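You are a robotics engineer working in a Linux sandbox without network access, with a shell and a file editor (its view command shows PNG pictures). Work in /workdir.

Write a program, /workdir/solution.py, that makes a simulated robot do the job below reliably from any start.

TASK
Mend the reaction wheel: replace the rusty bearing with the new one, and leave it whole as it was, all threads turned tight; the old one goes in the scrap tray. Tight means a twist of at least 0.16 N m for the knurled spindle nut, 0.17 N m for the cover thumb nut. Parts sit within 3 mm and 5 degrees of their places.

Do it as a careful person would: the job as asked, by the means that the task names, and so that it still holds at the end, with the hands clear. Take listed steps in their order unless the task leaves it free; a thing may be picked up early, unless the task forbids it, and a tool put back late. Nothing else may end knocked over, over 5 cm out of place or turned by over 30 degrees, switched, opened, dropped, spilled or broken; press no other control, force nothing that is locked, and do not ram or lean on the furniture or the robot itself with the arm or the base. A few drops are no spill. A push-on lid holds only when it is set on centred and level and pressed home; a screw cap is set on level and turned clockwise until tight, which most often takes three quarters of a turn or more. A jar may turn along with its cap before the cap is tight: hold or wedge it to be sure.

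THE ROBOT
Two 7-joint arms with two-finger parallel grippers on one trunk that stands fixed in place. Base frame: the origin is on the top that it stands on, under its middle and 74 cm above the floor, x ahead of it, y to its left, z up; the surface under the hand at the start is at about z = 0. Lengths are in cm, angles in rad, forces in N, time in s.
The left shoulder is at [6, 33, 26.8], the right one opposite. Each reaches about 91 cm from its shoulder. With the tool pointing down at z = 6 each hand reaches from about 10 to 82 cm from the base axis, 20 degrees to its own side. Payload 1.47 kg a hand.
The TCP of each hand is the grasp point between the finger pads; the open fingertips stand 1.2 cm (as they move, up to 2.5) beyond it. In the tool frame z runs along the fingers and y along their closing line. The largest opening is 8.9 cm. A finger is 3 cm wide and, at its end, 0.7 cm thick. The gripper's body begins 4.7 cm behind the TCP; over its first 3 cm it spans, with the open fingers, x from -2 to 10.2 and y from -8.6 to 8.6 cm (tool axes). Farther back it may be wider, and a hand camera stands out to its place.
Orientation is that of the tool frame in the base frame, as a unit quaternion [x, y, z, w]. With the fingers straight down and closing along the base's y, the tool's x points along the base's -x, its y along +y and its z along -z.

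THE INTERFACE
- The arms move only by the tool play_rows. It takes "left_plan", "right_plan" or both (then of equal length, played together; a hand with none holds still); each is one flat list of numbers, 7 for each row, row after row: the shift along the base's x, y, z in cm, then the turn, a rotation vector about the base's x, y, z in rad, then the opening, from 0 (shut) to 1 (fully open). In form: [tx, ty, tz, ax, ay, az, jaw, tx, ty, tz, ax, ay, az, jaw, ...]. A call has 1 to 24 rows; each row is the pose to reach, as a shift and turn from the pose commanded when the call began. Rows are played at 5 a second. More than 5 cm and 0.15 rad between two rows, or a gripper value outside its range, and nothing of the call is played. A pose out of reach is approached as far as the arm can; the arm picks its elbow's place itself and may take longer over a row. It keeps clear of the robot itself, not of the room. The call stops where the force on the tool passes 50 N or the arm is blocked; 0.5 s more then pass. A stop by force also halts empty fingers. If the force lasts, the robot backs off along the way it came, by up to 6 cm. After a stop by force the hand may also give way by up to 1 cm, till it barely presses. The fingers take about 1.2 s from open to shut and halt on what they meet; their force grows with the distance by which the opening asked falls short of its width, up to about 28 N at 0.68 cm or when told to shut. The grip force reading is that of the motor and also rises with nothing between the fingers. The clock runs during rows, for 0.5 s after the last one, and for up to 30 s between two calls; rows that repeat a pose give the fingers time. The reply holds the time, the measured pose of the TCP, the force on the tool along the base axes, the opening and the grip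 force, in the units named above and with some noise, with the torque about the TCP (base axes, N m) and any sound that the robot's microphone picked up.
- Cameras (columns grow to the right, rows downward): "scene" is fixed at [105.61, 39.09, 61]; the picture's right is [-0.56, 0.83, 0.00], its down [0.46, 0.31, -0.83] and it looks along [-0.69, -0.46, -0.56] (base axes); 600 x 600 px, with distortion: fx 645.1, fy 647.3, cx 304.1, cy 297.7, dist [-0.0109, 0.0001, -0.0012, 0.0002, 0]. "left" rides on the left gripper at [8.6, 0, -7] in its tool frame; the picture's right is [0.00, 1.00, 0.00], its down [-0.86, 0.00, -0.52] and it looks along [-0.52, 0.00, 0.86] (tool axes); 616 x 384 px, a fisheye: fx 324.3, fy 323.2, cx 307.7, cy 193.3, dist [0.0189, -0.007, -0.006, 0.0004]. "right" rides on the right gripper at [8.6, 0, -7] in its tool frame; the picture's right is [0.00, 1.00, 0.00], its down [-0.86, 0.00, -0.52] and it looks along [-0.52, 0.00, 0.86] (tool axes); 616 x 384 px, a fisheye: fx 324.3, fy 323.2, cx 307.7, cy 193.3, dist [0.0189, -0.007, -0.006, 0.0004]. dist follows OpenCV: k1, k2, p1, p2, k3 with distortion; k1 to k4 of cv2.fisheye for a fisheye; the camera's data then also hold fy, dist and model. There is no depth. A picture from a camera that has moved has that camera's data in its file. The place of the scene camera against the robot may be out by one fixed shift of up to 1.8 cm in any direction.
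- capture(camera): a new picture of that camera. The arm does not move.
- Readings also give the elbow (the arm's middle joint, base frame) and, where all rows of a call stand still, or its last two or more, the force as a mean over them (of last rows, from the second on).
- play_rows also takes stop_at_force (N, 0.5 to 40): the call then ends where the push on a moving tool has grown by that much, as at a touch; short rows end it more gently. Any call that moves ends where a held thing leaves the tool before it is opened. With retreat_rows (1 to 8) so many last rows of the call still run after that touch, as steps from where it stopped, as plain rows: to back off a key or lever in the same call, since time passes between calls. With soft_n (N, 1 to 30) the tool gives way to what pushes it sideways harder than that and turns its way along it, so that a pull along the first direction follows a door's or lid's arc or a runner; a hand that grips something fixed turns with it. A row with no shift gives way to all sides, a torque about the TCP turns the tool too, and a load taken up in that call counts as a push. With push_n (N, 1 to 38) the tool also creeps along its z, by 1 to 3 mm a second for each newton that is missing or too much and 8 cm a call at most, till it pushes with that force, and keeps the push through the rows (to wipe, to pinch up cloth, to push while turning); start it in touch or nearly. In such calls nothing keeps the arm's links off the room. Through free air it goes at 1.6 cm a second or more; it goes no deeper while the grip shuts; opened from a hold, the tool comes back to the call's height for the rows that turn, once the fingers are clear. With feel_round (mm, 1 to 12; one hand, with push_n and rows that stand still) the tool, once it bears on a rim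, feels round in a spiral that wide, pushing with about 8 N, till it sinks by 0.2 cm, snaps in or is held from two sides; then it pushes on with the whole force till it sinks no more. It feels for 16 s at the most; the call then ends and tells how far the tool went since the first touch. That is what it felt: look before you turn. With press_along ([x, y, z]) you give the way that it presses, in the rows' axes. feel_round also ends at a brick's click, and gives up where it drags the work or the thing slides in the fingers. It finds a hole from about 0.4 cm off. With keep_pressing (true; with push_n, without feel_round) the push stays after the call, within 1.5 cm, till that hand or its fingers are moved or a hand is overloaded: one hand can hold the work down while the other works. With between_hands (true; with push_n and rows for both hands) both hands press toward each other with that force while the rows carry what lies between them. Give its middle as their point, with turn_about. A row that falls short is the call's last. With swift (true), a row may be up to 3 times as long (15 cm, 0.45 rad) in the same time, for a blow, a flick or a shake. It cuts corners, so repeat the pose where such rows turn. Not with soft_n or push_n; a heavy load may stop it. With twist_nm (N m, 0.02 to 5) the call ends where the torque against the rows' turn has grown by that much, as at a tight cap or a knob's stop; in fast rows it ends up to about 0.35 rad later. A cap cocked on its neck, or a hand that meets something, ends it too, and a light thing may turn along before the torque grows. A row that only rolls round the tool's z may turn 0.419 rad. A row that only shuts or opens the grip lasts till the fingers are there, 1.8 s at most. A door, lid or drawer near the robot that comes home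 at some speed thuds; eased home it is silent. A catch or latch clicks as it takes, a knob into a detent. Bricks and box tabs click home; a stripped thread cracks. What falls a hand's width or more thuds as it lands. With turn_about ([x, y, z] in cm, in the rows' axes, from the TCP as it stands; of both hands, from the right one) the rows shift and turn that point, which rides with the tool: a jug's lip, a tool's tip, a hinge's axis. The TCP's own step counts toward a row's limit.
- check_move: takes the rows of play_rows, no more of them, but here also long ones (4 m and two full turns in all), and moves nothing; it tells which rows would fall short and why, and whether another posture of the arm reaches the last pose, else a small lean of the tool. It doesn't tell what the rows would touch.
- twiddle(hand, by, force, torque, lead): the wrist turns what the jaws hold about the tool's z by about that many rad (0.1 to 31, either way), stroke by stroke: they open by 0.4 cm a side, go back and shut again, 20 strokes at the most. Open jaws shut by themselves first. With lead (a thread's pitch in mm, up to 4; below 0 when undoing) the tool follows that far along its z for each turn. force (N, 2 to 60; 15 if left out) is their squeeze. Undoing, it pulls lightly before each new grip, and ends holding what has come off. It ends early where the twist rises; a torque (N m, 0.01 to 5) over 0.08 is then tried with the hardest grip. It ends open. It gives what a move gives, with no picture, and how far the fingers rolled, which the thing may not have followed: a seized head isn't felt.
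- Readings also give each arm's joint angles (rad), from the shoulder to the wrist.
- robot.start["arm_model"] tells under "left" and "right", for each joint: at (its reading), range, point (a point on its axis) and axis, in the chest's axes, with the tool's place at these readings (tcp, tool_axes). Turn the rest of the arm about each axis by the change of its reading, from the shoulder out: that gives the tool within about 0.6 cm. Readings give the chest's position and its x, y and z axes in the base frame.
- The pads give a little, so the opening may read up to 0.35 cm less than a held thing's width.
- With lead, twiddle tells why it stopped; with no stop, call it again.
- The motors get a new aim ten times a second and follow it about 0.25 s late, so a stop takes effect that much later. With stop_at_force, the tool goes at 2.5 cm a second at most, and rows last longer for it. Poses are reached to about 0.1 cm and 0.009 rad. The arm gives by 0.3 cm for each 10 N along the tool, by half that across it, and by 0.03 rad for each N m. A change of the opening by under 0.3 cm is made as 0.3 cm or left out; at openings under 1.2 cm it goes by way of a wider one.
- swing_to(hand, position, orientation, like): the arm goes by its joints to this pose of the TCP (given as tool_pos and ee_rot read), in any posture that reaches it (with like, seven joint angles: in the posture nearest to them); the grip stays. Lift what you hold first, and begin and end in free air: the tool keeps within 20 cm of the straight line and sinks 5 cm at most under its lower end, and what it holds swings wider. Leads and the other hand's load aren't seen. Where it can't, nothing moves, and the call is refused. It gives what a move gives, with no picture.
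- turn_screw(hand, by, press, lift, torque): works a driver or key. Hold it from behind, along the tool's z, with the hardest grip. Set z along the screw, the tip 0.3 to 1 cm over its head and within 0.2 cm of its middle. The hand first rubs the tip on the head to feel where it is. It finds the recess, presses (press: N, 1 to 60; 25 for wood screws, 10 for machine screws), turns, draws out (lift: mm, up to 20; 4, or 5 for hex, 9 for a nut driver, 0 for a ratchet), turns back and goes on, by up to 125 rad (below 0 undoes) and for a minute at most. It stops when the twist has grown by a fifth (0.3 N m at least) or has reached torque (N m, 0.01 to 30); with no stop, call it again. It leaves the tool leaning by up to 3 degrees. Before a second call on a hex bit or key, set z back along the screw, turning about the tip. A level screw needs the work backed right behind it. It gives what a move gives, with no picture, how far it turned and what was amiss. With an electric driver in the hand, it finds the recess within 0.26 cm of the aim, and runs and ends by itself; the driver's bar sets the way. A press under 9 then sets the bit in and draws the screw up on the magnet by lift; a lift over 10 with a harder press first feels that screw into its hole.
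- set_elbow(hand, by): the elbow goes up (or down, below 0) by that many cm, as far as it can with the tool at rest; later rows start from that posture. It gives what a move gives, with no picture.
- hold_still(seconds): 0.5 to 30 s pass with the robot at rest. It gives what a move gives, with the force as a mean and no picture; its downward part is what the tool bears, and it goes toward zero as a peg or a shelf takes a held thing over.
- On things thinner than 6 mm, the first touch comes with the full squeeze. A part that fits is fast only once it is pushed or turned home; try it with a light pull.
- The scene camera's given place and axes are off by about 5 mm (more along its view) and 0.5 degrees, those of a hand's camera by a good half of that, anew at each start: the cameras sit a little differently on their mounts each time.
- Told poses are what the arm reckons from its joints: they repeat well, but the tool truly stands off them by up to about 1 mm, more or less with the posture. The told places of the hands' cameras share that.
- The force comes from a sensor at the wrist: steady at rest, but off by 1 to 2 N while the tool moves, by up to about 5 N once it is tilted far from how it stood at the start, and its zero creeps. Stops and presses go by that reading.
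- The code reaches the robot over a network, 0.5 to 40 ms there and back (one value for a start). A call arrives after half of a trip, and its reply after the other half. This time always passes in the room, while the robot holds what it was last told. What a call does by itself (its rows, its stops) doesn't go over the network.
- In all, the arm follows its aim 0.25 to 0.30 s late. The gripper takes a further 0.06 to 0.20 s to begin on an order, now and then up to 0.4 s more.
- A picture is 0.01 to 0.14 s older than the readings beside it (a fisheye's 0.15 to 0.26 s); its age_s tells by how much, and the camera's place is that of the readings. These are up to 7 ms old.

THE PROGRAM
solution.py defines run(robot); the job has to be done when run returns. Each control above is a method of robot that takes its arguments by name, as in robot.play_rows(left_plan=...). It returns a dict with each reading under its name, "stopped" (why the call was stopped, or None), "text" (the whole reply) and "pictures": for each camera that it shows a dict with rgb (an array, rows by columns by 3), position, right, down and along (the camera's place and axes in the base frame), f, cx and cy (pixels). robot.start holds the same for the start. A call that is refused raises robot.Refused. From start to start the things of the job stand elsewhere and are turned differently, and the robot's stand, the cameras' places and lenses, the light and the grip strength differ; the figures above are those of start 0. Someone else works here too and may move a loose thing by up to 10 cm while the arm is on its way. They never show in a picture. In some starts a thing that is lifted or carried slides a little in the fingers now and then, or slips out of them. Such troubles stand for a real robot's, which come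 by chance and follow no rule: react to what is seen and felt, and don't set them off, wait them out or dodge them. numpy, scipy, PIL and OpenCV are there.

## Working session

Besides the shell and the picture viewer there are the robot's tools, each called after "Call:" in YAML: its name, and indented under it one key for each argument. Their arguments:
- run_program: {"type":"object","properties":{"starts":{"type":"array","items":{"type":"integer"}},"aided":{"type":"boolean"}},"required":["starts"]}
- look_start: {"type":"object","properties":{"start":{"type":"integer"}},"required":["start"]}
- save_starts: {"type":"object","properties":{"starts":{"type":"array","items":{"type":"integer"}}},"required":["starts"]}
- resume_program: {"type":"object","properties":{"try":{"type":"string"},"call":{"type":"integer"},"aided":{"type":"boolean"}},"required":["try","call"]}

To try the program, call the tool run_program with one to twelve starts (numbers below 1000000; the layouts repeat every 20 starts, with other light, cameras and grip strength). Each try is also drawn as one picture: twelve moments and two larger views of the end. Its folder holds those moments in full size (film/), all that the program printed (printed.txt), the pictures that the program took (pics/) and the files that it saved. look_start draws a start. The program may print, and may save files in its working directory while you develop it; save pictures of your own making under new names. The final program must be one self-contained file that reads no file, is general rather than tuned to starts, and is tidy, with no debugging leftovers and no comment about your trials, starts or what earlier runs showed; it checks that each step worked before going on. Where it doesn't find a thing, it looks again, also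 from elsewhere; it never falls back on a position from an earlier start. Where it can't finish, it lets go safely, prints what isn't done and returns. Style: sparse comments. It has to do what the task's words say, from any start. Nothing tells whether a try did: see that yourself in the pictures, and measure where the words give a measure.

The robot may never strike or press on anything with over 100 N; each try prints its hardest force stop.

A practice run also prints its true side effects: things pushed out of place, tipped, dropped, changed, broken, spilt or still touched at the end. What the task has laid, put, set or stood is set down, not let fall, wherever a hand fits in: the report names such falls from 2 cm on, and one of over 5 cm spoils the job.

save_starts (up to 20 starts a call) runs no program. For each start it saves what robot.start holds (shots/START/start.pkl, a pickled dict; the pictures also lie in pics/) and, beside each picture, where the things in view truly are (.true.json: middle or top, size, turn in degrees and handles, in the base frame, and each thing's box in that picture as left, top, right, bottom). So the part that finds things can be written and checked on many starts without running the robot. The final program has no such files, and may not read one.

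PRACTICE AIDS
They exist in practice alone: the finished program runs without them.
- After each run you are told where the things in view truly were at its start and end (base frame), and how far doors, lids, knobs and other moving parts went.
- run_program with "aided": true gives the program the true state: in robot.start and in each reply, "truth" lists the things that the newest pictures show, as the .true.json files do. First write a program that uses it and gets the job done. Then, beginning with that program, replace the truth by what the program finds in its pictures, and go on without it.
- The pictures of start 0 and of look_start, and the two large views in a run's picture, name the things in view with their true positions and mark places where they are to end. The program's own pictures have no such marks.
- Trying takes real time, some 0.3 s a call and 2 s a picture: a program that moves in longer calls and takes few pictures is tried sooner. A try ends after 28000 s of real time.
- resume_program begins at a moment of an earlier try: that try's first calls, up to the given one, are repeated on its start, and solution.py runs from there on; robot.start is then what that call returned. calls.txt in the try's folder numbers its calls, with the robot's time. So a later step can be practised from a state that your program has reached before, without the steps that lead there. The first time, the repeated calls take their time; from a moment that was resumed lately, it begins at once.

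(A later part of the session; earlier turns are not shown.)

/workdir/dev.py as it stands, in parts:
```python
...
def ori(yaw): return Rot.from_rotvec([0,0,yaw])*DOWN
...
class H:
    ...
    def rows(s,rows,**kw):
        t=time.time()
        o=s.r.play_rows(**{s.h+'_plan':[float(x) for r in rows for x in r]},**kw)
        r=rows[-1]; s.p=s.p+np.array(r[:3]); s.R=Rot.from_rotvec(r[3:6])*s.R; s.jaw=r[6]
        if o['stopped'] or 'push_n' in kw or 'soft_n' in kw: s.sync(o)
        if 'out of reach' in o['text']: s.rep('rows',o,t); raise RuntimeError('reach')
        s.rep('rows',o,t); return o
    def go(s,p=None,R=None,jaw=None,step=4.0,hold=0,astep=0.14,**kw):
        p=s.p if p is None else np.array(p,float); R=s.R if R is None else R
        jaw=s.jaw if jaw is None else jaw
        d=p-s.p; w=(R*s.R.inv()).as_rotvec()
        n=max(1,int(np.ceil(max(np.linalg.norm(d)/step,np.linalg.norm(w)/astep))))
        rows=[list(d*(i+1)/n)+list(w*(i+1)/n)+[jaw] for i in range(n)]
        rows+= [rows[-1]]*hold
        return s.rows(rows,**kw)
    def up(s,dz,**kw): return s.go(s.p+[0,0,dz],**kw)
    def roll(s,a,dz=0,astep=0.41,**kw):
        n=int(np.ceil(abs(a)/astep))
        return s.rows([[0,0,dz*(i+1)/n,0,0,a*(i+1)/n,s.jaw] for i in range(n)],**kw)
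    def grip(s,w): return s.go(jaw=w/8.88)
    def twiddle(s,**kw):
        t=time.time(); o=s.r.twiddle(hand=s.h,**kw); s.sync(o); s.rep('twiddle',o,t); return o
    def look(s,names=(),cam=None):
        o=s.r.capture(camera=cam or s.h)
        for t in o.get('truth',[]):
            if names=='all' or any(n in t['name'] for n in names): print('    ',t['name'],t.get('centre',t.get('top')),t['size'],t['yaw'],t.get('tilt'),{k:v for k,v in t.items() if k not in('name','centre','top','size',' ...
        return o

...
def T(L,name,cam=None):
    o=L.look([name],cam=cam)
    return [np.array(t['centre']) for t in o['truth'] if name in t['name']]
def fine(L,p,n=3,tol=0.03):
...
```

View /workdir/v/a.png

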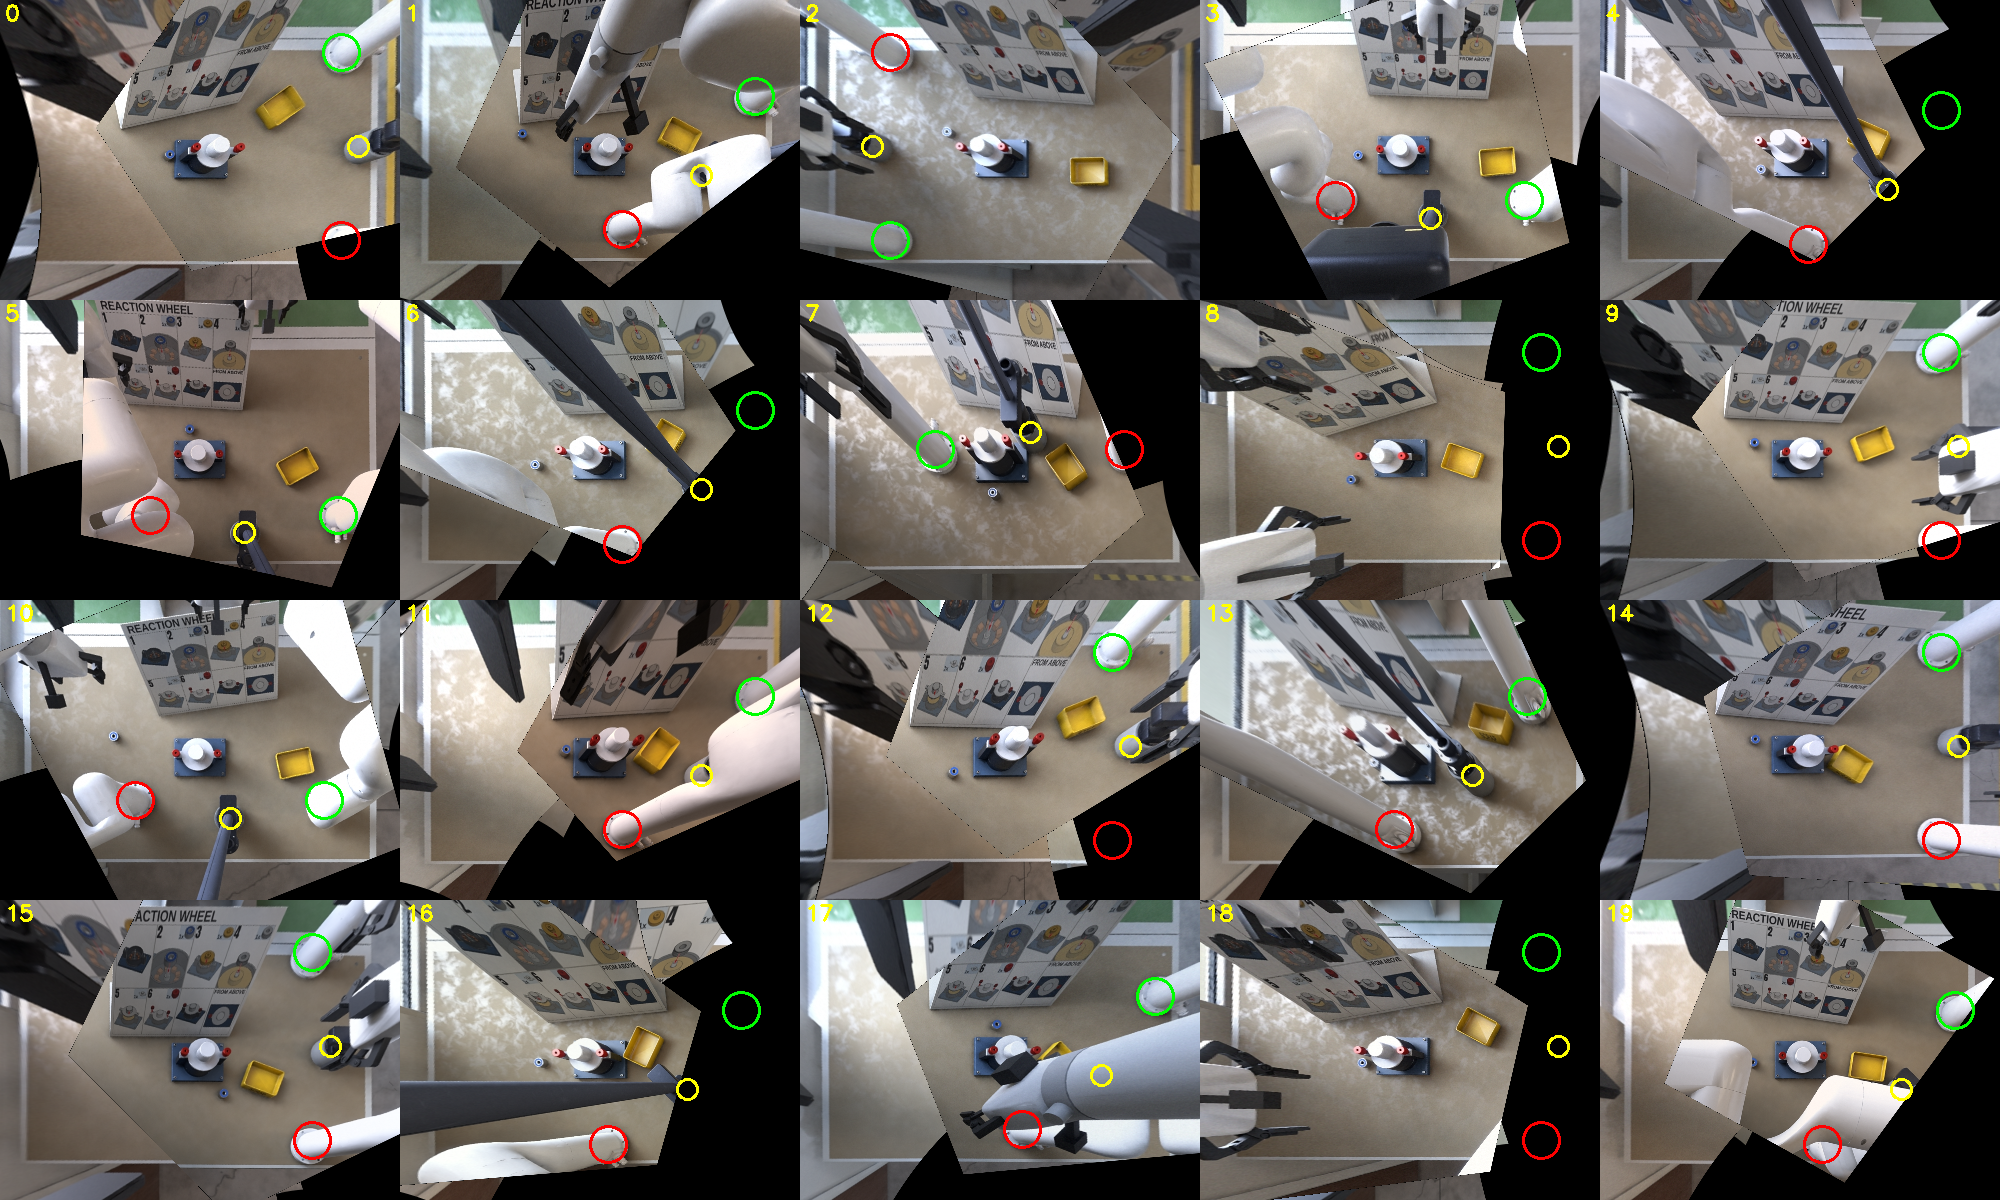

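```bash
cd /workdir; tail -1 runs/010_start12/calls.txt; cat > solution.py <<'EOF'
import sys; sys.path.insert(0,'/workdir')
from dev import *
def tail(o): print('   >>',o['text'].split('chest axes')[-1].split('\n',1)[-1][:400])
def run(robot):
    L=H(robot,'left',jaw=0)
    L.quiet=True
    L.grip(3.8); L.up(5)
    L.roll(-3.15)
    L.go([51.5,16.2,14],ori(0),jaw=7/8.88)
    b=T(L,'domed')[0]
    L.go([b[0]+0.2,b[1],5.0],step=2); L.look()
    L.grip(0)
    L.up(3,step=1); T(L,'domed')
    L.go([55,26,8],ori(0.26)); T(L,'domed')
    o=L.up(-5.5,step=0.3,stop_at_force=3); tail(o); T(L,'domed')
    L.grip(6.2); b=T(L,'domed')[0]
    fine(L,[b[0],b[1],3.2]); L.grip(0); T(L,'domed')
    L.up(8,step=2)
    L.go([45.5,3.7,11.5],step=2)
    o=L.look(['domed']); t=[t for t in o['truth'] if 'domed' in t['name']][0]
    L.roll(-((np.radians(t['yaw'])+np.pi/2)%np.pi-np.pi/2)+1e-3)
    b=T(L,'domed')[0]; off=b[:2]-np.array(L.last['left_tool_pos'][:2])
    fine(L,[45.5-off[0]+0.2,3.7-off[1]+0.1,10.6])
    L.quiet=False
    o=L.up(-2.4,step=0.15,stop_at_force=3); T(L,'domed')
    o=L.rows([[0,0,0,0,0,0,0]]*2,push_n=8,feel_round=4); tail(o); T(L,'domed')
    L.grip(6.2); L.up(5); T(L,'domed')
    for k,(x,offs) in enumerate([(38.7,[(0.25,0),(0.15,0),(0.08,0),(0,0)]),(52.3,[(0.2,0.1)])]):
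        L.quiet=True
        L.go([40,18,12],ori(0),jaw=3.6/8.88)
        b=min(T(L,'thumb'),key=lambda b:b[2]*10+b[0]*0.1)
        L.go([b[0],b[1],6]); fine(L,[b[0],b[1],2.9]); L.grip(0); L.up(8,step=2)
        L.go([x,3.7,11],step=2); L.roll(4.0)
        b=max(T(L,'thumb'),key=lambda b:b[2]); off=b[:2]-np.array(L.last['left_tool_pos'][:2])
        for d in offs:
            print('offset',d)
            L.go([x-off[0]+d[0],3.7-off[1]+d[1],11])
            L.go([L.p[0],L.p[1],10.1],hold=1)
            L.quiet=False
            o=L.up(-1.6,step=0.1,stop_at_force=3); T(L,'thumb')
            if k==1:
                o=L.rows([[0,0,0,0,0,0,0]]*2,push_n=6,feel_round=4); tail(o); T(L,'thumb')
            L.quiet=True
            L.roll(-4.0,dz=-0.15)
            L.quiet=False
            o=L.up(0.35,hold=2); T(L,'thumb')
            L.quiet=True
            if o['left_wrist_force'][2]<-2: L.up(-0.25); break
            L.up(1); L.roll(4.0)
        if k==1: break
        for j in range(12):
            L.quiet=True
            L.grip(3.2); L.roll(4.0); L.grip(0)
            o=L.roll(-4.0,dz=-0.1*4/6.283,twist_nm=0.1)
            if o['stopped']: break
        print(j); L.quiet=False
        L.grip(3.2); L.roll(0.5); L.grip(0)
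        for i in range(8): L.roll(-0.04)
        T(L,'thumb')
        L.grip(3.4); L.up(4)
        L.roll(-1.9-L.last['left_joint angles'][6]-0.4)
EOF
```

```text
433 611.1 s capture
```

Call:
resume_program:
  try: "010_start12"
  call: 433
  aided: true

```text
start 12: the program ran to its end; ended at 813 s after 152 calls; force stops 0; side effects: rw nut0 is still touched; picture: runs/011_start12/film.png
truly, at the start (base frame, cm): new bearing middle [61.8, 9.1, 0.7], turned 6.0 degrees; domed wheel cover middle [45.5, 3.7, 6.9], turned -180.0 degrees; cover thumb nut middle [52.3, 3.7, 6.6], turned -180.0 degrees; cover thumb nut middle [38.7, 3.7, 6.6], turned -180.0 degrees; scrap top [18.4, -8.5, 0.4], turned -159.0 degrees; leaflet middle [55.3, -16.4, 13.3], turned 178.0 degrees; scrap tray middle [18.4, -8.5, 1.3], turned -159.0 degrees
truly, at the end (base frame, cm): domed wheel cover middle [45.6, 3.7, 6.9], turned 180.0 degrees; cover thumb nut middle [52.3, 3.7, 7.1], turned 21.0 degrees; cover thumb nut middle [38.7, 3.7, 6.6], turned -139.0 degrees; rusty bearing middle [18.4, -8.5, 1.1], turned 180.0 degrees; scrap top [18.4, -8.6, 0.4], turned -159.0 degrees; leaflet middle [55.3, -16.4, 13.3], turned 178.0 degrees; scrap tray middle [18.4, -8.6, 1.3], turned -159.0 degrees
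3 yaw 2.82 F 0.2 0.1 0.0 Tz 0.01 w 2.32 j7 0.47 el 14 28 55  
rows 778.8 38.85 3.65 8.23 yaw 2.78 F 0.1 -0.2 0.0 Tz 0.09 w 2.32 j7 0.43 el 14 28 55  
rows 779.5 38.84 3.65 8.23 yaw 2.74 F -0.2 -0.3 0.3 Tz 0.09 w 2.32 j7 0.39 el 14 28 55  
rows 780.3 38.84 3.64 8.23 yaw 2.70 F 0.2 -1.1 0.2 Tz 0.12 w 2.32 j7 0.35 el 14 28 55  
rows 781.1 38.84 3.64 8.23 yaw 2.67 F -0.5 -0.2 0.8 Tz 0.14 w 2.32 j7 0.32 el 14 28 55  
rows 781.8 38.84 3.64 8.23 yaw 2.63 F 0.1 -0.4 -0.1 Tz 0.11 w 2.32 j7 0.28 el 14 28 55  
rows 782.6 38.84 3.63 8.23 yaw 2.59 F -0.1 -0.2 0.4 Tz 0.06 w 2.32 j7 0.24 el 14 28 55  
rows 783.4 38.83 3.63 8.23 yaw 2.54 F 0.4 -0.5 0.3 Tz 0.16 w 2.32 j7 0.20 el 14 28 55  
rows 784.1 38.83 3.63 8.23 yaw 2.51 F 0.3 0.6 0.5 Tz 0.24 w 2.32 j7 0.16 el 14 28 55  
     cover thumb nut [43.0, 18.1, 1.0] [2.4, 2.4, 2.0] 23.0 0 
     cover thumb nut [38.7, 3.7, 6.6] [2.4, 2.4, 2.0] -139.0 0 
rows 785.4 38.83 3.63 8.22 yaw 2.50 F 0.2 -0.1 0.2 Tz -0.01 w 3.4 j7 0.15 el 14 28 55  
rows 786.1 38.81 3.71 12.22 yaw 2.50 F 0.2 -0.2 -0.2 Tz -0.03 w 3.4 j7 0.11 el 11 29 56  
rows 787.9 38.79 3.6 12.22 yaw 0.08 F 0.3 -0.2 0.1 Tz -0.02 w 3.4 j7 -2.31 el 12 29 56  
     cover thumb nut [43.0, 18.1, 1.0] [2.4, 2.4, 2.0] 23.0 0 
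     cover thumb nut [38.7, 3.7, 6.6] [2.4, 2.4, 2.0] -139.0 0 
   err [0.06 0.01 0.07]
   err [-0.02 -0.05 -0.07]
   err [-0.02 -0.05 -0.07]
     cover thumb nut [52.2, 3.7, 9.1] [2.4, 2.4, 2.0] -109.0 0 
     cover thumb nut [38.7, 3.7, 6.6] [2.4, 2.4, 2.0] -139.0 0 
offset (0.2, 0.1)
rows 805.9 52.55 3.78 9.71 yaw -2.29 F -0.5 -0.4 0.3 Tz -0.02 w 2.35 j7 1.30 el 19 22 51 stopped in row 7 (left hand): the force on the tool changed by as much 
     cover thumb nut [52.5, 3.8, 7.8] [2.4, 2.4, 2.0] -109.0 0 
     cover thumb nut [38.7, 3.7, 6.6] [2.4, 2.4, 2.0] -139.0 0 
rows 808.9 52.41 3.78 9.06 yaw -2.29 F 0.5 -0.5 0.8 Tz -0.01 w 2.35 j7 1.30 el 19 22 51 stopped in row 2 (left hand): it sank and bears again, or is held from {'the left tool went since the f': '[-0.17, -0.01, -0.61]'}
   >> stopped in row 2 (left hand): it sank and bears again, or is held from two sides; the commanded pose is now the measured one
     cover thumb nut [52.3, 3.7, 7.2] [2.4, 2.4, 2.0] -110.0 0 
     cover thumb nut [38.7, 3.7, 6.6] [2.4, 2.4, 2.0] -139.0 0 
rows 812.6 52.25 3.73 9.01 yaw -0.01 F -2.0 -1.1 -3.1 Tz -0.02 w 2.35 j7 -2.43 el 22 28 51  
     cover thumb nut [52.3, 3.7, 7.1] [2.4, 2.4, 2.0] 21.0 0 
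     cover thumb nut [38.7, 3.7, 6.6] [2.4, 2.4, 2.0] -139.0 0
```

```bash
cd /workdir; d=$(ls -d runs/* | tail -1); cut -c1-300 $d/printed.txt | sed 's/\[2.4, 2.4, 2.0\]//; s/(left hand).*: the force on.*//; s/j7.*el [-0-9]* [-0-9]* [-0-9]*//' | grep -v "43.1, 18.1" | head -75
```

```text
     domed wheel cover [51.5, 16.2, 2.6] [15.8, 10.8, 3.3] 165.0 7 
     domed wheel cover [51.5, 16.2, 5.7] [15.8, 10.8, 3.3] 165.0 7 
     domed wheel cover [54.8, 26.0, 5.6] [15.8, 10.8, 3.3] 179.0 7 
rows 626.6 54.93 25.96 4.13 yaw 0.25 F 0.0 0.5 -1.5 Tz 0.0 w 4.91  stopped in row 16 
   >> stopped in row 16 
     domed wheel cover [54.9, 26.0, 1.8] [15.8, 10.8, 3.3] -178.0 0 
     domed wheel cover [54.9, 26.0, 1.7] [15.8, 10.8, 3.3] -178.0 0 
   err [ 0.03 -0.02  0.  ]
   err [ 0.03 -0.02 -0.02]
   err [-0.06  0.05  0.08]
     domed wheel cover [54.9, 26.0, 1.7] [15.8, 10.8, 3.3] -178.0 0 
     domed wheel cover [45.6, 3.7, 9.9] [15.8, 10.8, 3.3] -178.0 0 
     domed wheel cover [45.6, 3.7, 9.9] [15.8, 10.8, 3.3] -179.0 0 
   err [-0.02  0.01  0.02]
rows 641.6 45.6 3.76 10.12 yaw 0.22 F -0.7 0.2 0.0 Tz -0.01 w 4.91  stopped in row 5 
     domed wheel cover [45.6, 3.8, 8.5] [15.8, 10.8, 3.3] -179.0 0 
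rows 647.0 45.54 3.67 8.41 yaw 0.20 F -0.1 0.4 0.7 Tz -0.04 w 4.91  stopped in row 2 (left hand): it sank and bears again, or is held from {'the left tool went since the f': '[-0.05, -0.08, -1.71]'}
   >> stopped in row 2 (left hand): it sank and bears again, or is held from two sides; the commanded pose is now the measured one
     domed wheel cover [45.6, 3.7, 6.9] [15.8, 10.8, 3.3] 180.0 0 
rows 648.2 45.54 3.66 8.4 yaw 0.20 F 0.2 0.4 -0.1 Tz -0.01 w 6.16   
rows 649.2 45.51 3.66 13.42 yaw 0.20 F 0.3 0.3 -0.3 Tz -0.01 w 6.16   
     domed wheel cover [45.6, 3.7, 6.9] [15.8, 10.8, 3.3] 180.0 0 
     cover thumb nut [43.0, 18.1, 1.0]  23.0 0 
     cover thumb nut [38.1, 18.0, 1.0]  14.0 0 
   err [0.01 0.02 0.06]
     cover thumb nut [43.0, 18.1, 1.0]  23.0 0 
     cover thumb nut [38.6, 3.6, 9.1]  -117.0 0 
offset (0.25, 0)
rows 663.5 39.11 3.73 9.77 yaw -2.28 F 0.5 0.1 -0.1 Tz -0.01 w 2.32  stopped in row 5 
     cover thumb nut [43.0, 18.1, 1.0]  23.0 0 
     cover thumb nut [39.0, 3.7, 7.9]  -116.0 0 
rows 667.2 39.06 3.68 9.95 yaw 0.00 F 0.2 -0.2 -0.8 Tz -0.01 w 2.32   
     cover thumb nut [43.0, 18.1, 1.0]  23.0 0 
     cover thumb nut [39.1, 3.7, 8.1]  15.0 0 
offset (0.15, 0)
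rows 675.0 38.91 3.68 9.41 yaw -2.29 F -0.4 0.2 0.1 Tz -0.01 w 2.27  stopped in row 10 
     cover thumb nut [43.0, 18.1, 1.0]  23.0 0 
     cover thumb nut [38.8, 3.7, 7.8]  -116.0 0 
rows 678.8 38.98 3.7 9.65 yaw 0.00 F 0.1 -0.1 -0.4 Tz -0.01 w 2.27   
     cover thumb nut [43.0, 18.1, 1.0]  23.0 0 
     cover thumb nut [39.0, 3.7, 8.1]  15.0 0 
offset (0.08, 0)
rows 686.7 38.9 3.71 9.36 yaw -2.28 F -0.7 -0.2 0.1 Tz 0.0 w 2.27  stopped in row 11 
     cover thumb nut [43.0, 18.1, 1.0]  23.0 0 
     cover thumb nut [38.8, 3.7, 7.8]  -116.0 0 
rows 690.6 38.91 3.77 9.56 yaw -0.00 F 0.0 -0.2 -0.7 Tz 0.0 w 2.27   
     cover thumb nut [43.0, 18.1, 1.0]  23.0 0 
     cover thumb nut [39.0, 3.8, 8.0]  15.0 0 
offset (0, 0)
rows 699.4 38.77 3.74 8.79 yaw -2.29 F -0.1 -0.4 0.1 Tz -0.01 w 2.27  stopped in row 15 
     cover thumb nut [43.0, 18.1, 1.0]  23.0 0 
     cover thumb nut [38.7, 3.7, 7.2]  -116.0 0 
rows 703.1 38.69 3.7 8.71 yaw -0.00 F -1.2 -3.9 -6.3 Tz 0.02 w 2.27   
     cover thumb nut [43.0, 18.1, 1.0]  23.0 0 
     cover thumb nut [38.7, 3.7, 7.1]  15.0 0 
rows 774.7 38.82 3.61 8.25 yaw 2.32 F -0.7 -0.3 0.3 Tz -0.04 w 2.32  stopped in row 6 (left hand): the torque grew by the amount asked; the 
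8
rows 775.6 38.82 3.62 8.25 yaw 2.32 F 0.0 0.0 0.1 Tz -0.01 w 3.21   
rows 776.6 38.84 3.64 8.22 yaw 2.82 F 0.3 -0.1 0.1 Tz -0.02 w 3.21   
rows 778.0 38.85 3.65 8.23 yaw 2.82 F 0.2 0.1 0.0 Tz 0.01 w 2.32   
rows 778.8 38.85 3.65 8.23 yaw 2.78 F 0.1 -0.2 0.0 Tz 0.09 w 2.32   
rows 779.5 38.84 3.65 8.23 yaw 2.74 F -0.2 -0.3 0.3 Tz 0.09 w 2.32   
rows 780.3 38.84 3.64 8.23 yaw 2.70 F 0.2 -1.1 0.2 Tz 0.12 w 2.32   
rows 781.1 38.84 3.64 8.23 yaw 2.67 F -0.5 -0.2 0.8 Tz 0.14 w 2.32   
rows 781.8 38.84 3.64 8.23 yaw 2.63 F 0.1 -0.4 -0.1 Tz 0.11 w 2.32   
rows 782.6 38.84 3.63 8.23 yaw 2.59 F -0.1 -0.2 0.4 Tz 0.06 w 2.32   
rows 783.4 38.83 3.63 8.23 yaw 2.54 F 0.4 -0.5 0.3 Tz 0.16 w 2.32   
rows 784.1 38.83 3.63 8.23 yaw 2.51 F 0.3 0.6 0.5 Tz 0.24 w 2.32   
     cover thumb nut [43.0, 18.1, 1.0]  23.0 0 
     cover thumb nut [38.7, 3.7, 6.6]  -139.0 0 
rows 785.4 38.83 3.63 8.22 yaw 2.50 F 0.2 -0.1 0.2 Tz -0.01 w 3.4   
rows 786.1 38.81 3.71 12.22 yaw 2.50 F 0.2 -0.2 -0.2 Tz -0.03 w 3.4   
rows 787.9 38.79 3.6 12.22 yaw 0.08 F 0.3 -0.2 0.1 Tz -0.02 w 3.4   
     cover thumb nut [43.0, 18.1, 1.0]  23.0 0 
     cover thumb nut [38.7, 3.7, 6.6]  -139.0 0 
```

```bash
cd /workdir; tail -1 runs/011_start12/calls.txt; cat > solution.py <<'EOF'
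import sys; sys.path.insert(0,'/workdir')
from dev import *
def tail(o): print('   >>',o['text'].split('chest axes')[-1].split('\n',1)[-1][:400])
def yw(L,x):
    o=L.r.capture(camera='left'); return [(t['yaw'],t['centre'][2]) for t in o['truth'] if 'thumb' in t['name'] and abs(t['centre'][0]-x)<1]
def sweep(L,x,d,n,every=5):
    L.quiet=True; out=[]
    for i in range(n):
        o=L.roll(d); out.append((o['left_wrist_torque'][2]))
        if i%every==every-1: out.append(yw(L,x))
    print('sweep',d,out)
def run(robot):
    L=H(robot,'left',jaw=0)
    L.quiet=True
    L.up(-0.3)
    L.grip(3.2); L.go([52.3,3.7,8.9])
    for j in range(12):
        L.grip(3.2); L.roll(4.0); L.grip(0)
        o=L.roll(-4.0,dz=-0.1*4/6.283,twist_nm=0.06)
        if o['stopped']: break
    print(yw(L,52.3))
    L.grip(3.2); L.go([52.3,3.7,8.5]); L.roll(0.5); L.grip(0)
    L.quiet=False
    L.roll(0.3); print(yw(L,52.3))
    sweep(L,52.3,-0.03,25,3)
    L.grip(3.2)
    L.quiet=False
    o=L.twiddle(by=2,torque=0.3,force=60,lead=1); tail(o); print(yw(L,52.3))
    L.grip(0)
    sweep(L,52.3,0.015,12,3)
    L.quiet=False
    for tw in (0.15,0.2,0.25,0.3,0.35):
        L.grip(3.2); L.grip(0)
        o=L.roll(-0.6,astep=0.03,twist_nm=tw); print(tw,yw(L,52.3))
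EOF
```

```text
585 813.5 s play_rows
```

Call:
resume_program:
  try: "011_start12"
  call: 585
  aided: true

```text
start 12: the program crashed; ended at 840 s after 3 calls; force stops 8, the hardest at 72 N; side effects: none; picture: runs/012_start12/film.png
truly, at the start (base frame, cm): new bearing middle [61.8, 9.1, 0.7], turned 6.0 degrees; domed wheel cover middle [45.5, 3.7, 6.9], turned -180.0 degrees; cover thumb nut middle [52.3, 3.7, 6.6], turned -180.0 degrees; cover thumb nut middle [38.7, 3.7, 6.6], turned -180.0 degrees; scrap top [18.4, -8.5, 0.4], turned -159.0 degrees; leaflet middle [55.3, -16.4, 13.3], turned 178.0 degrees; scrap tray middle [18.4, -8.5, 1.3], turned -159.0 degrees
truly, at the end (base frame, cm): brass flywheel middle [45.6, 3.7, 4.7], turned 63.0 degrees; domed wheel cover middle [54.8, 26.2, 1.7], turned -178.0 degrees; knurled spindle nut middle [45.5, 3.7, 7.0], turned -60.0 degrees; cover thumb nut middle [43.0, 18.1, 1.0], turned 23.0 degrees; cover thumb nut middle [38.2, 19.1, 1.0], turned 14.0 degrees; rusty bearing middle [18.4, -8.5, 1.1], turned 180.0 degrees; scrap top [18.4, -8.6, 0.4], turned -159.0 degrees; leaflet middle [55.3, -16.4, 13.3], turned 178.0 degrees; scrap tray middle [18.4, -8.6, 1.3], turned -159.0 degrees
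Traceback (most recent call last):
  File "solution.py", line 16, in run
    L.grip(3.2); L.go([52.3,3.7,8.9])
                 ~~~~^^^^^^^^^^^^^^^^
  File "/workdir/dev.py", line 38, in go
    return s.rows(rows,**kw)
           ~~~~~~^^^^^^^^^^^
  File "/workdir/dev.py", line 29, in rows
    if 'out of reach' in o['text']: s.rep('rows',o,t); raise RuntimeError('reach')
                                                       ^^^^^^^^^^^^^^^^^^^^^^^^^^^
RuntimeError: reach
```

```bash
cd /workdir; d=$(ls -d runs/* | tail -1); cut -c1-700 $d/printed.txt | sed 's/j7.*el [-0-9]* [-0-9]* [-0-9]*//' | head -16
```

```text
Traceback (most recent call last):
  File "solution.py", line 16, in run
    L.grip(3.2); L.go([52.3,3.7,8.9])
                 ~~~~^^^^^^^^^^^^^^^^
  File "/workdir/dev.py", line 38, in go
    return s.rows(rows,**kw)
           ~~~~~~^^^^^^^^^^^
  File "/workdir/dev.py", line 29, in rows
    if 'out of reach' in o['text']: s.rep('rows',o,t); raise RuntimeError('reach')
                                                       ^^^^^^^^^^^^^^^^^^^^^^^^^^^
RuntimeError: reach
```

```bash
cd /workdir; cat > solution.py <<'EOF'
import sys; sys.path.insert(0,'/workdir')
from dev import *
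def tail(o): print('   >>',o['text'].split('chest axes')[-1].split('\n',1)[-1][:400].replace('\n',' | '))
def yw(L,x):
    o=L.r.capture(camera='left'); return [t['yaw'] for t in o['truth'] if 'thumb' in t['name'] and abs(t['centre'][0]-x)<1][0]
def sweep(L,x,d,n,every=5):
    L.quiet=True; out=[]
    for i in range(n):
        o=L.roll(d); out.append(str(o['left_wrist_torque'][2]))
        if i%every==every-1: out.append('(%d)'%yw(L,x))
    print('sweep',d,*out)
def run(robot):
    print(time.time()%10000)
    L=H(robot,'left'); x=38.7
    L.quiet=True
    L.go([x,3.7,12],ori(1.5),jaw=0.4)
    fine(L,[x,3.7,8.5],n=1)
    o=L.grip(0); print('grip',o['left_gripper_force'],o['left_grip_width'])
    sweep(L,x,0.01,9,3)
    L.roll(0.2)
    sweep(L,x,-0.03,24,4)
    sweep(L,x,0.01,12,4)
    L.roll(0.3)
    L.grip(3.2)
    o=L.twiddle(by=2,torque=0.25,force=60,lead=1); tail(o); print(yw(L,x))
    L.grip(0)
    sweep(L,x,0.01,9,3)
    L.roll(0.2)
    for tw in (0.15,0.2,0.25,0.3,0.35):
        L.grip(3.2); L.grip(0)
        o=L.roll(-0.6,astep=0.03,twist_nm=tw); print(tw,yw(L,x),o['left_wrist_torque'][2],o['left_grip_width'])
    print(time.time()%10000)
EOF
```

```text
(no output)
```

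Call:
run_program:
  starts: [12,35,52]
  aided: true

```text
start 12: the program ran to its end; ended at 88 s after 100 calls; force stops 0; side effects: rw nut1 is still touched; picture: runs/013_start12/film.png
truly, at the start (base frame, cm): new bearing middle [61.8, 9.1, 0.7], turned 6.0 degrees; domed wheel cover middle [45.5, 3.7, 6.9], turned -180.0 degrees; cover thumb nut middle [52.3, 3.7, 6.6], turned -180.0 degrees; cover thumb nut middle [38.7, 3.7, 6.6], turned -180.0 degrees; scrap top [18.4, -8.5, 0.4], turned -159.0 degrees; leaflet middle [55.3, -16.4, 13.3], turned 178.0 degrees; scrap tray middle [18.4, -8.5, 1.3], turned -159.0 degrees
truly, at the end (base frame, cm): new bearing middle [61.8, 9.1, 0.7], turned 6.0 degrees; domed wheel cover middle [45.5, 3.7, 6.9], turned -180.0 degrees; cover thumb nut middle [52.3, 3.7, 6.6], turned -180.0 degrees; cover thumb nut middle [38.7, 3.7, 6.6], turned 152.0 degrees; scrap top [18.4, -8.5, 0.4], turned -159.0 degrees; scrap tray middle [18.4, -8.5, 1.3], turned -159.0 degrees; leaflet middle [55.3, -16.4, 13.3], turned 178.0 degrees
8873.68683385849
   err [-0.01  0.09 -0.01]
grip 28.5 2.4
sweep 0.01 -0.03 -0.05 -0.05 (-178) -0.04 -0.05 -0.03 (-177) -0.05 -0.03 -0.04 (-175)
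sweep -0.03 0.01 -0.01 0.0 0.01 (-170) 0.03 0.04 0.03 0.04 (-177) 0.03 0.02 0.04 0.06 (177) 0.06 0.07 0.13 0.11 (170) 0.13 0.1 0.14 0.11 (168) 0.11 0.16 0.18 0.12 (165)
sweep 0.01 0.02 -0.12 -0.07 -0.12 (167) -0.02 -0.08 -0.15 -0.11 (169) -0.08 -0.07 -0.06 -0.1 (171)
twiddle 58.0 38.79 3.78 8.49 yaw 0.85 F -0.3 -0.3 -0.1 Tz -0.01 w 3.51 j7 -1.69 el 11 25 55 the twist at the wrist rose to the torque asked for {'fingers rolled': '0.349', 'strokes': '2'}
   >> fingers rolled: 0.349 | strokes: 2 | stopped: the twist at the wrist rose to the torque asked for
154.0
sweep 0.01 -0.15 -0.17 -0.25 (155) -0.18 -0.13 -0.15 (157) -0.09 -0.2 -0.16 (158)
rows 70.9 38.77 3.79 8.48 yaw 1.11 F 0.1 -0.1 0.4 Tz -0.08 w 2.32 j7 -1.43 el 11 25 55 stopped in row 3 (left hand): the torque grew by the amount asked; the 
0.15 168.0 -0.08 2.32
rows 74.2 38.78 3.78 8.48 yaw 1.08 F -1.3 0.5 0.9 Tz -0.11 w 2.32 j7 -1.46 el 11 25 55 stopped in row 3 (left hand): the torque grew by the amount asked; the 
0.2 166.0 -0.11 2.32
rows 78.5 38.79 3.78 8.47 yaw 1.00 F -1.4 1.9 2.3 Tz -0.14 w 2.32 j7 -1.54 el 11 25 55 stopped in row 4 (left hand): the torque grew by the amount asked; the 
0.25 162.0 -0.14 2.32
rows 83.1 38.8 3.79 8.47 yaw 0.90 F 2.1 -1.5 0.2 Tz -0.18 w 2.32 j7 -1.63 el 11 25 55 stopped in row 5 (left hand): the torque grew by the amount asked; the 
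0.3 157.0 -0.18 2.32
rows 88.1 38.79 3.78 8.48 yaw 0.78 F -1.2 1.4 1.9 Tz -0.1 w 2.32 j7 -1.75 el 11 25 55 stopped in row 5 (left hand): the torque grew by the amount asked; the 
0.35 152.0 -0.1 2.32
9043.73560667038

start 35: the program ran to its end; ended at 91 s after 100 calls; force stops 0; side effects: rw nut1 is still touched; picture: runs/013_start35/film.png
truly, at the start (base frame, cm): new bearing middle [36.6, 14.8, 0.7], turned 29.0 degrees; domed wheel cover middle [45.5, 3.7, 6.9], turned -180.0 degrees; cover thumb nut middle [52.3, 3.7, 6.6], turned -180.0 degrees; cover thumb nut middle [38.7, 3.7, 6.6], turned -180.0 degrees; scrap top [23.2, 9.9, 0.4], turned 160.0 degrees; leaflet middle [55.4, -15.1, 13.3], turned -180.0 degrees; scrap tray middle [23.2, 9.9, 1.3], turned 160.0 degrees
truly, at the end (base frame, cm): new bearing middle [36.6, 14.8, 0.7], turned 29.0 degrees; domed wheel cover middle [45.5, 3.7, 6.9], turned 180.0 degrees; cover thumb nut middle [52.3, 3.7, 6.6], turned -180.0 degrees; cover thumb nut middle [38.7, 3.7, 6.6], turned 147.0 degrees; scrap top [23.2, 9.9, 0.4], turned 160.0 degrees; scrap tray middle [23.2, 9.9, 1.3], turned 160.0 degrees; leaflet middle [55.4, -15.1, 13.3], turned -180.0 degrees
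8871.58476281166
   err [0.07 0.02 0.05]
grip 27.5 2.41
sweep 0.01 -0.05 -0.03 -0.04 (-178) -0.02 -0.04 -0.03 (-177) -0.03 -0.02 -0.04 (-175)
sweep -0.03 0.03 0.02 0.0 -0.03 (-170) 0.01 0.05 0.02 0.01 (-177) 0.05 0.07 0.06 0.06 (177) 0.1 0.1 0.14 0.16 (170) 0.12 0.08 0.11 0.15 (168) 0.16 0.14 0.19 0.16 (165)
sweep 0.01 -0.14 -0.11 -0.16 -0.12 (167) -0.06 -0.05 -0.11 -0.13 (169) -0.13 -0.14 -0.09 -0.12 (171)
twiddle 56.1 38.85 3.77 8.51 yaw 0.93 F 0.2 -0.1 0.3 Tz 0.0 w 3.51 j7 -1.43 el 14 28 55 the twist at the wrist rose to the torque asked for {'fingers rolled': '0.367', 'strokes': '2'}
   >> fingers rolled: 0.367 | strokes: 2 | stopped: the twist at the wrist rose to the torque asked for
158.0
sweep 0.01 -0.11 -0.15 -0.21 (160) -0.07 -0.1 -0.12 (161) -0.19 -0.1 -0.12 (163)
rows 68.7 38.82 3.79 8.5 yaw 1.15 F -0.1 0.1 0.3 Tz -0.1 w 2.33 j7 -1.21 el 13 28 55 stopped in row 3 (left hand): the torque grew by the amount asked; the 
0.15 171.0 -0.1 2.33
rows 72.8 38.84 3.78 8.5 yaw 1.07 F -0.1 0.6 1.1 Tz -0.09 w 2.33 j7 -1.29 el 14 28 55 stopped in row 4 (left hand): the torque grew by the amount asked; the 
0.2 166.0 -0.09 2.33
rows 77.1 38.85 3.78 8.5 yaw 0.98 F 0.8 -0.6 0.0 Tz -0.19 w 2.33 j7 -1.38 el 14 28 55 stopped in row 4 (left hand): the torque grew by the amount asked; the 
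0.25 161.0 -0.19 2.33
rows 81.8 38.87 3.78 8.52 yaw 0.87 F 0.4 0.3 0.7 Tz -0.06 w 2.33 j7 -1.49 el 14 28 55 stopped in row 5 (left hand): the torque grew by the amount asked; the 
0.3 156.0 -0.06 2.33
0.35 147.0 0.14 2.37
9050.26666378975

start 52: the program ran to its end; ended at 91 s after 100 calls; force stops 0; side effects: rw nut1 is still touched; picture: runs/013_start52/film.png
truly, at the start (base frame, cm): new bearing middle [61.8, 9.1, 0.7], turned 6.0 degrees; domed wheel cover middle [45.5, 3.7, 6.9], turned -180.0 degrees; cover thumb nut middle [52.3, 3.7, 6.6], turned -180.0 degrees; cover thumb nut middle [38.7, 3.7, 6.6], turned -180.0 degrees; scrap top [18.4, -8.5, 0.4], turned -159.0 degrees; leaflet middle [55.3, -16.4, 13.3], turned 178.0 degrees; scrap tray middle [18.4, -8.5, 1.3], turned -159.0 degrees
truly, at the end (base frame, cm): new bearing middle [61.8, 9.1, 0.7], turned 6.0 degrees; domed wheel cover middle [45.5, 3.7, 6.9], turned -180.0 degrees; cover thumb nut middle [52.3, 3.7, 6.6], turned -180.0 degrees; cover thumb nut middle [38.7, 3.7, 6.6], turned 148.0 degrees; scrap top [18.4, -8.5, 0.4], turned -159.0 degrees; scrap tray middle [18.4, -8.5, 1.3], turned -159.0 degrees; leaflet middle [55.3, -16.4, 13.3], turned 178.0 degrees
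8876.233030557632
   err [0.02 0.03 0.03]
grip 28.1 2.4
sweep 0.01 -0.05 -0.04 -0.02 (-178) -0.04 -0.04 -0.04 (-177) -0.04 -0.05 -0.04 (-175)
sweep -0.03 -0.03 -0.01 0.0 0.02 (-170) 0.03 0.04 0.04 0.05 (-177) 0.04 0.03 0.04 0.06 (177) 0.11 0.07 0.14 0.11 (170) 0.09 0.11 -0.01 0.11 (168) 0.11 0.16 0.14 0.11 (164)
sweep 0.01 0.01 -0.18 -0.17 -0.17 (166) -0.07 -0.14 -0.14 -0.08 (168) -0.15 -0.13 -0.14 -0.03 (170)
twiddle 58.9 38.7 3.73 8.45 yaw 0.87 F -0.1 0.2 -0.3 Tz -0.01 w 3.52 j7 -1.54 el 13 27 55 the twist at the wrist rose to the torque asked for {'fingers rolled': '0.349', 'strokes': '2'}
   >> fingers rolled: 0.349 | strokes: 2 | stopped: the twist at the wrist rose to the torque asked for
155.0
sweep 0.01 -0.13 -0.24 -0.23 (156) -0.14 -0.08 -0.17 (158) -0.18 -0.15 -0.17 (159)
rows 71.6 38.7 3.73 8.44 yaw 1.09 F -0.1 1.1 1.0 Tz -0.07 w 2.32 j7 -1.32 el 13 27 55 stopped in row 3 (left hand): the torque grew by the amount asked; the 
0.15 167.0 -0.07 2.32
rows 75.0 38.7 3.72 8.43 yaw 1.06 F -0.9 1.3 1.3 Tz -0.08 w 2.32 j7 -1.36 el 13 27 55 stopped in row 3 (left hand): the torque grew by the amount asked; the 
0.2 165.0 -0.08 2.32
rows 79.4 38.7 3.73 8.43 yaw 0.97 F 0.0 -0.7 -0.3 Tz -0.19 w 2.32 j7 -1.44 el 13 27 55 stopped in row 4 (left hand): the torque grew by the amount asked; the 
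0.25 161.0 -0.19 2.32
rows 87.4 38.73 3.74 8.42 yaw 0.68 F 0.3 0.3 0.5 Tz -0.09 w 2.36 j7 -1.73 el 13 27 55 stopped in row 12 (left hand): the torque grew by the amount asked; th 
0.3 148.0 -0.09 2.36
rows 90.9 38.74 3.75 8.41 yaw 0.67 F 0.8 -0.8 -0.2 Tz -0.04 w 2.36 j7 -1.74 el 13 27 55 stopped in row 3 (left hand): the torque grew by the amount asked; the 
0.35 148.0 -0.04 2.36
9060.628445625305
```

```bash
cd /workdir; for d in $(ls -d runs/* | tail -3); do echo $d; cut -c1-300 $d/printed.txt | grep -v "^rows"; done
```

```text
runs/013_start12
8873.68683385849
   err [-0.01  0.09 -0.01]
grip 28.5 2.4
sweep 0.01 -0.03 -0.05 -0.05 (-178) -0.04 -0.05 -0.03 (-177) -0.05 -0.03 -0.04 (-175)
sweep -0.03 0.01 -0.01 0.0 0.01 (-170) 0.03 0.04 0.03 0.04 (-177) 0.03 0.02 0.04 0.06 (177) 0.06 0.07 0.13 0.11 (170) 0.13 0.1 0.14 0.11 (168) 0.11 0.16 0.18 0.12 (165)
sweep 0.01 0.02 -0.12 -0.07 -0.12 (167) -0.02 -0.08 -0.15 -0.11 (169) -0.08 -0.07 -0.06 -0.1 (171)
twiddle 58.0 38.79 3.78 8.49 yaw 0.85 F -0.3 -0.3 -0.1 Tz -0.01 w 3.51 j7 -1.69 el 11 25 55 the twist at the wrist rose to the torque asked for {'fingers rolled': '0.349', 'strokes': '2'}
   >> fingers rolled: 0.349 | strokes: 2 | stopped: the twist at the wrist rose to the torque asked for
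154.0
sweep 0.01 -0.15 -0.17 -0.25 (155) -0.18 -0.13 -0.15 (157) -0.09 -0.2 -0.16 (158)
0.15 168.0 -0.08 2.32
0.2 166.0 -0.11 2.32
0.25 162.0 -0.14 2.32
0.3 157.0 -0.18 2.32
0.35 152.0 -0.1 2.32
9043.73560667038
runs/013_start35
8871.58476281166
   err [0.07 0.02 0.05]
grip 27.5 2.41
sweep 0.01 -0.05 -0.03 -0.04 (-178) -0.02 -0.04 -0.03 (-177) -0.03 -0.02 -0.04 (-175)
sweep -0.03 0.03 0.02 0.0 -0.03 (-170) 0.01 0.05 0.02 0.01 (-177) 0.05 0.07 0.06 0.06 (177) 0.1 0.1 0.14 0.16 (170) 0.12 0.08 0.11 0.15 (168) 0.16 0.14 0.19 0.16 (165)
sweep 0.01 -0.14 -0.11 -0.16 -0.12 (167) -0.06 -0.05 -0.11 -0.13 (169) -0.13 -0.14 -0.09 -0.12 (171)
twiddle 56.1 38.85 3.77 8.51 yaw 0.93 F 0.2 -0.1 0.3 Tz 0.0 w 3.51 j7 -1.43 el 14 28 55 the twist at the wrist rose to the torque asked for {'fingers rolled': '0.367', 'strokes': '2'}
   >> fingers rolled: 0.367 | strokes: 2 | stopped: the twist at the wrist rose to the torque asked for
158.0
sweep 0.01 -0.11 -0.15 -0.21 (160) -0.07 -0.1 -0.12 (161) -0.19 -0.1 -0.12 (163)
0.15 171.0 -0.1 2.33
0.2 166.0 -0.09 2.33
0.25 161.0 -0.19 2.33
0.3 156.0 -0.06 2.33
0.35 147.0 0.14 2.37
9050.26666378975
runs/013_start52
8876.233030557632
   err [0.02 0.03 0.03]
grip 28.1 2.4
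sweep 0.01 -0.05 -0.04 -0.02 (-178) -0.04 -0.04 -0.04 (-177) -0.04 -0.05 -0.04 (-175)
sweep -0.03 -0.03 -0.01 0.0 0.02 (-170) 0.03 0.04 0.04 0.05 (-177) 0.04 0.03 0.04 0.06 (177) 0.11 0.07 0.14 0.11 (170) 0.09 0.11 -0.01 0.11 (168) 0.11 0.16 0.14 0.11 (164)
sweep 0.01 0.01 -0.18 -0.17 -0.17 (166) -0.07 -0.14 -0.14 -0.08 (168) -0.15 -0.13 -0.14 -0.03 (170)
twiddle 58.9 38.7 3.73 8.45 yaw 0.87 F -0.1 0.2 -0.3 Tz -0.01 w 3.52 j7 -1.54 el 13 27 55 the twist at the wrist rose to the torque asked for {'fingers rolled': '0.349', 'strokes': '2'}
   >> fingers rolled: 0.349 | strokes: 2 | stopped: the twist at the wrist rose to the torque asked for
155.0
sweep 0.01 -0.13 -0.24 -0.23 (156) -0.14 -0.08 -0.17 (158) -0.18 -0.15 -0.17 (159)
0.15 167.0 -0.07 2.32
0.2 165.0 -0.08 2.32
0.25 161.0 -0.19 2.32
0.3 148.0 -0.09 2.36
0.35 148.0 -0.04 2.36
9060.628445625305
```

```bash
cd /workdir; grep -h "lies on the ro" runs/005_start12/printed.txt | head -1 | cut -c150-420; mkdir -p src; cat > src/a_head.py <<'EOF'
"""Replaces the bearing of the reaction wheel. Lengths in cm, angles in rad, forces in N."""
import math
import re

import cv2
import numpy as np
from scipy import ndimage
from scipy.spatial.transform import Rotation

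PI = math.pi
UP = np.array([0.0, 0.0, 1.0])


class Trouble(Exception):
    """A step did not work."""


class Slipped(Trouble):
    """The held part left the fingers."""


def wrap(angle, period=2 * PI):
    return (angle + period / 2) % period - period / 2


def norm(v):
    return float(np.linalg.norm(v))


def turn(vector):
    return Rotation.from_rotvec(vector).as_matrix()


def about_z(angle):
    return turn([0.0, 0.0, angle])


def rotvec(matrix):
    return Rotation.from_matrix(matrix).as_rotvec()


def ray(angle):
    return np.array([math.cos(angle), math.sin(angle), 0.0])


def bearing_of(v):
    return math.atan2(v[1], v[0])


def at(point, z):
    return np.array([point[0], point[1], z], float)


def gap(a, b):
    return math.hypot(a[0] - b[0], a[1] - b[1])


EOF
cat > survey_test.py <<'EOF'
import sys; sys.path.insert(0,'/workdir')
exec(open('/workdir/src/a_head.py').read())
import time, json
FLIP=np.diag([1.,-1,-1])
class A:
    def __init__(s,robot,h):
        s.r=robot; s.h=h; s.side=1 if h=='left' else -1; s.sh=np.array([6,33.*s.side,26.8]); o=robot.start
        s.p=np.array(o[h+'_tool_pos']); R=Rotation.from_quat(o[h+'_ee_rot']).as_matrix()
        g=s.az(s.p)+s.side*o[h+'_joint angles'][6]; s.psi=g+wrap(bearing_of(R[:,0])-g); s.jaw=1.
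    def az(s,p): return bearing_of(p-s.sh)
    def polar(s,r,a,z): return at(s.sh+r*ray(a),z)
    def path(s,p,phi,n=None,p0=None,psi0=None):
        p0=s.p if p0 is None else p0; psi0=s.psi if psi0 is None else psi0
        a=np.array([gap(p0,s.sh),s.az(p0),p0[2],psi0]); b=np.array([gap(p,s.sh),s.az(p),p[2],s.az(p)+phi])
        L=math.hypot(math.hypot(b[0]-a[0],b[2]-a[2]),max(a[0],b[0])*(b[1]-a[1]))
        n=n or max(1,int(np.ceil(max(L/4,abs(b[3]-a[3])/(0.14 if L>0.01 else 0.4)))))
        return [(s.polar(*q[:3]),q[3]) for q in (a+(b-a)*(i+1)/n for i in range(n))]
    def rows(s,P): return [float(x) for p,psi in P for x in (*(p-s.p),0,0,psi-s.psi,s.jaw)]
def play(robot,plans):
    n=len(list(plans.values())[0])
    for i in range(0,n,24):
        o=robot.play_rows(**{a.h+'_plan':a.rows(P[i:i+24]) for a,P in plans.items()})
        for a,P in plans.items(): a.p,a.psi=P[i:i+24][-1]
        if o['stopped'] or 'out of reach' in o['text']: print('!!',o['text'].split('chest axes')[-1][60:]); raise SystemExit
    return o
def both(robot,T):
    n=max(len(a.path(*t)) for a,t in T.items())
    return play(robot,{a:a.path(*t,n=n) for a,t in T.items()})
def run(robot):
    L,R=A(robot,'left'),A(robot,'right'); tr={}
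    def see(h):
        o=robot.capture(camera=h)
        for t in o['truth']: tr.setdefault(t['name'],{})[tuple(t.get('centre',t.get('top')))]=t
    for t in robot.start['truth']: tr.setdefault(t['name'],{})[tuple(t.get('centre',t.get('top')))]=t
    sg={a:np.sign(a.psi-a.az(a.p)) for a in (L,R)}
    both(robot,{a:(at(a.p,max(a.p[2],33)),a.psi-a.az(a.p)) for a in (L,R)})
    for phi in (2.36,0.79,-0.79,-2.36):
        o=both(robot,{a:(a.polar(28,-0.3*a.side,36),phi*sg[a]) for a in (L,R)})
        see('left'); see('right')
    c=np.array(list(tr['domed wheel cover'])[0]); nuts=[np.array(k) for k in tr['cover thumb nut']]
    both(robot,{a:(a.polar(26,0.35*a.side,38),0) for a in (L,R)})
    sites={'nutA':at(nuts[0],8.5),'nutB':at(nuts[-1],8.5),'hub':at(c,5.4)}
    if 'new bearing' in tr: sites['bear']=at(list(tr['new bearing'])[0],2.7)
    if 'scrap tray' in tr: sites['tray']=at(list(tr['scrap tray'])[0],3.0)
    res={}
    for a in (L,R):
        for k,p in sites.items():
            t=time.time(); s=''; why=set()
            for phi in np.arange(-2.4,2.5,0.6):
                P=a.path(at(p,30),phi,n=5)+[(p,a.az(p)+phi)]
                a.jaw=0.5
                o=robot.check_move(**{a.h+'_plan':a.rows(P)}); a.jaw=1.
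                ok='would fall short' not in o['text']; s+='o' if ok else '.'
                if not ok: why|=set(re.findall(r'row \d+: ([^;(]*)',o['text']))
            res[a.h,k]=s
            print(a.h,k,'r=%.0f'%gap(p,a.sh),s,list(why),'%.1fs'%(time.time()-t))
    json.dump({k:list(v.values()) for k,v in tr.items()},open('truth.json','w'))
    a=max((L,R),key=lambda a:(min(res[a.h,k].count('o') for k in ('nutA','nutB','hub')),-abs(gap(c,a.sh)-45)))
    print('main',a.h)
    ok=[phi for phi,x in zip(np.arange(-2.4,2.5,0.6),res[a.h,'hub']) if x=='o']
    if not ok: return
    play(robot,{a:a.path(at(c,30),ok[0])})
    for phi,z in zip(np.linspace(ok[0],ok[-1],4),(17,13,17,13)):
        play(robot,{a:a.path(a.p,phi)})
        P=a.path(at(c,z),phi); o=play(robot,{a:P+P[-1:]}); see(a.h)
        print(np.round(o[a.h+'_elbow']),o[a.h+'_joint angles'][6],round(phi,2))
EOF
cp survey_test.py solution.py
```

```text
n the tool changed by as much as was asked; the commanded pose now lies on the row's line, as far along as the tool got {'stopped in row 5 (left hand)': "the force on the tool changed by as much as was asked; the commanded pose now lies on the row's line, as far along as
```

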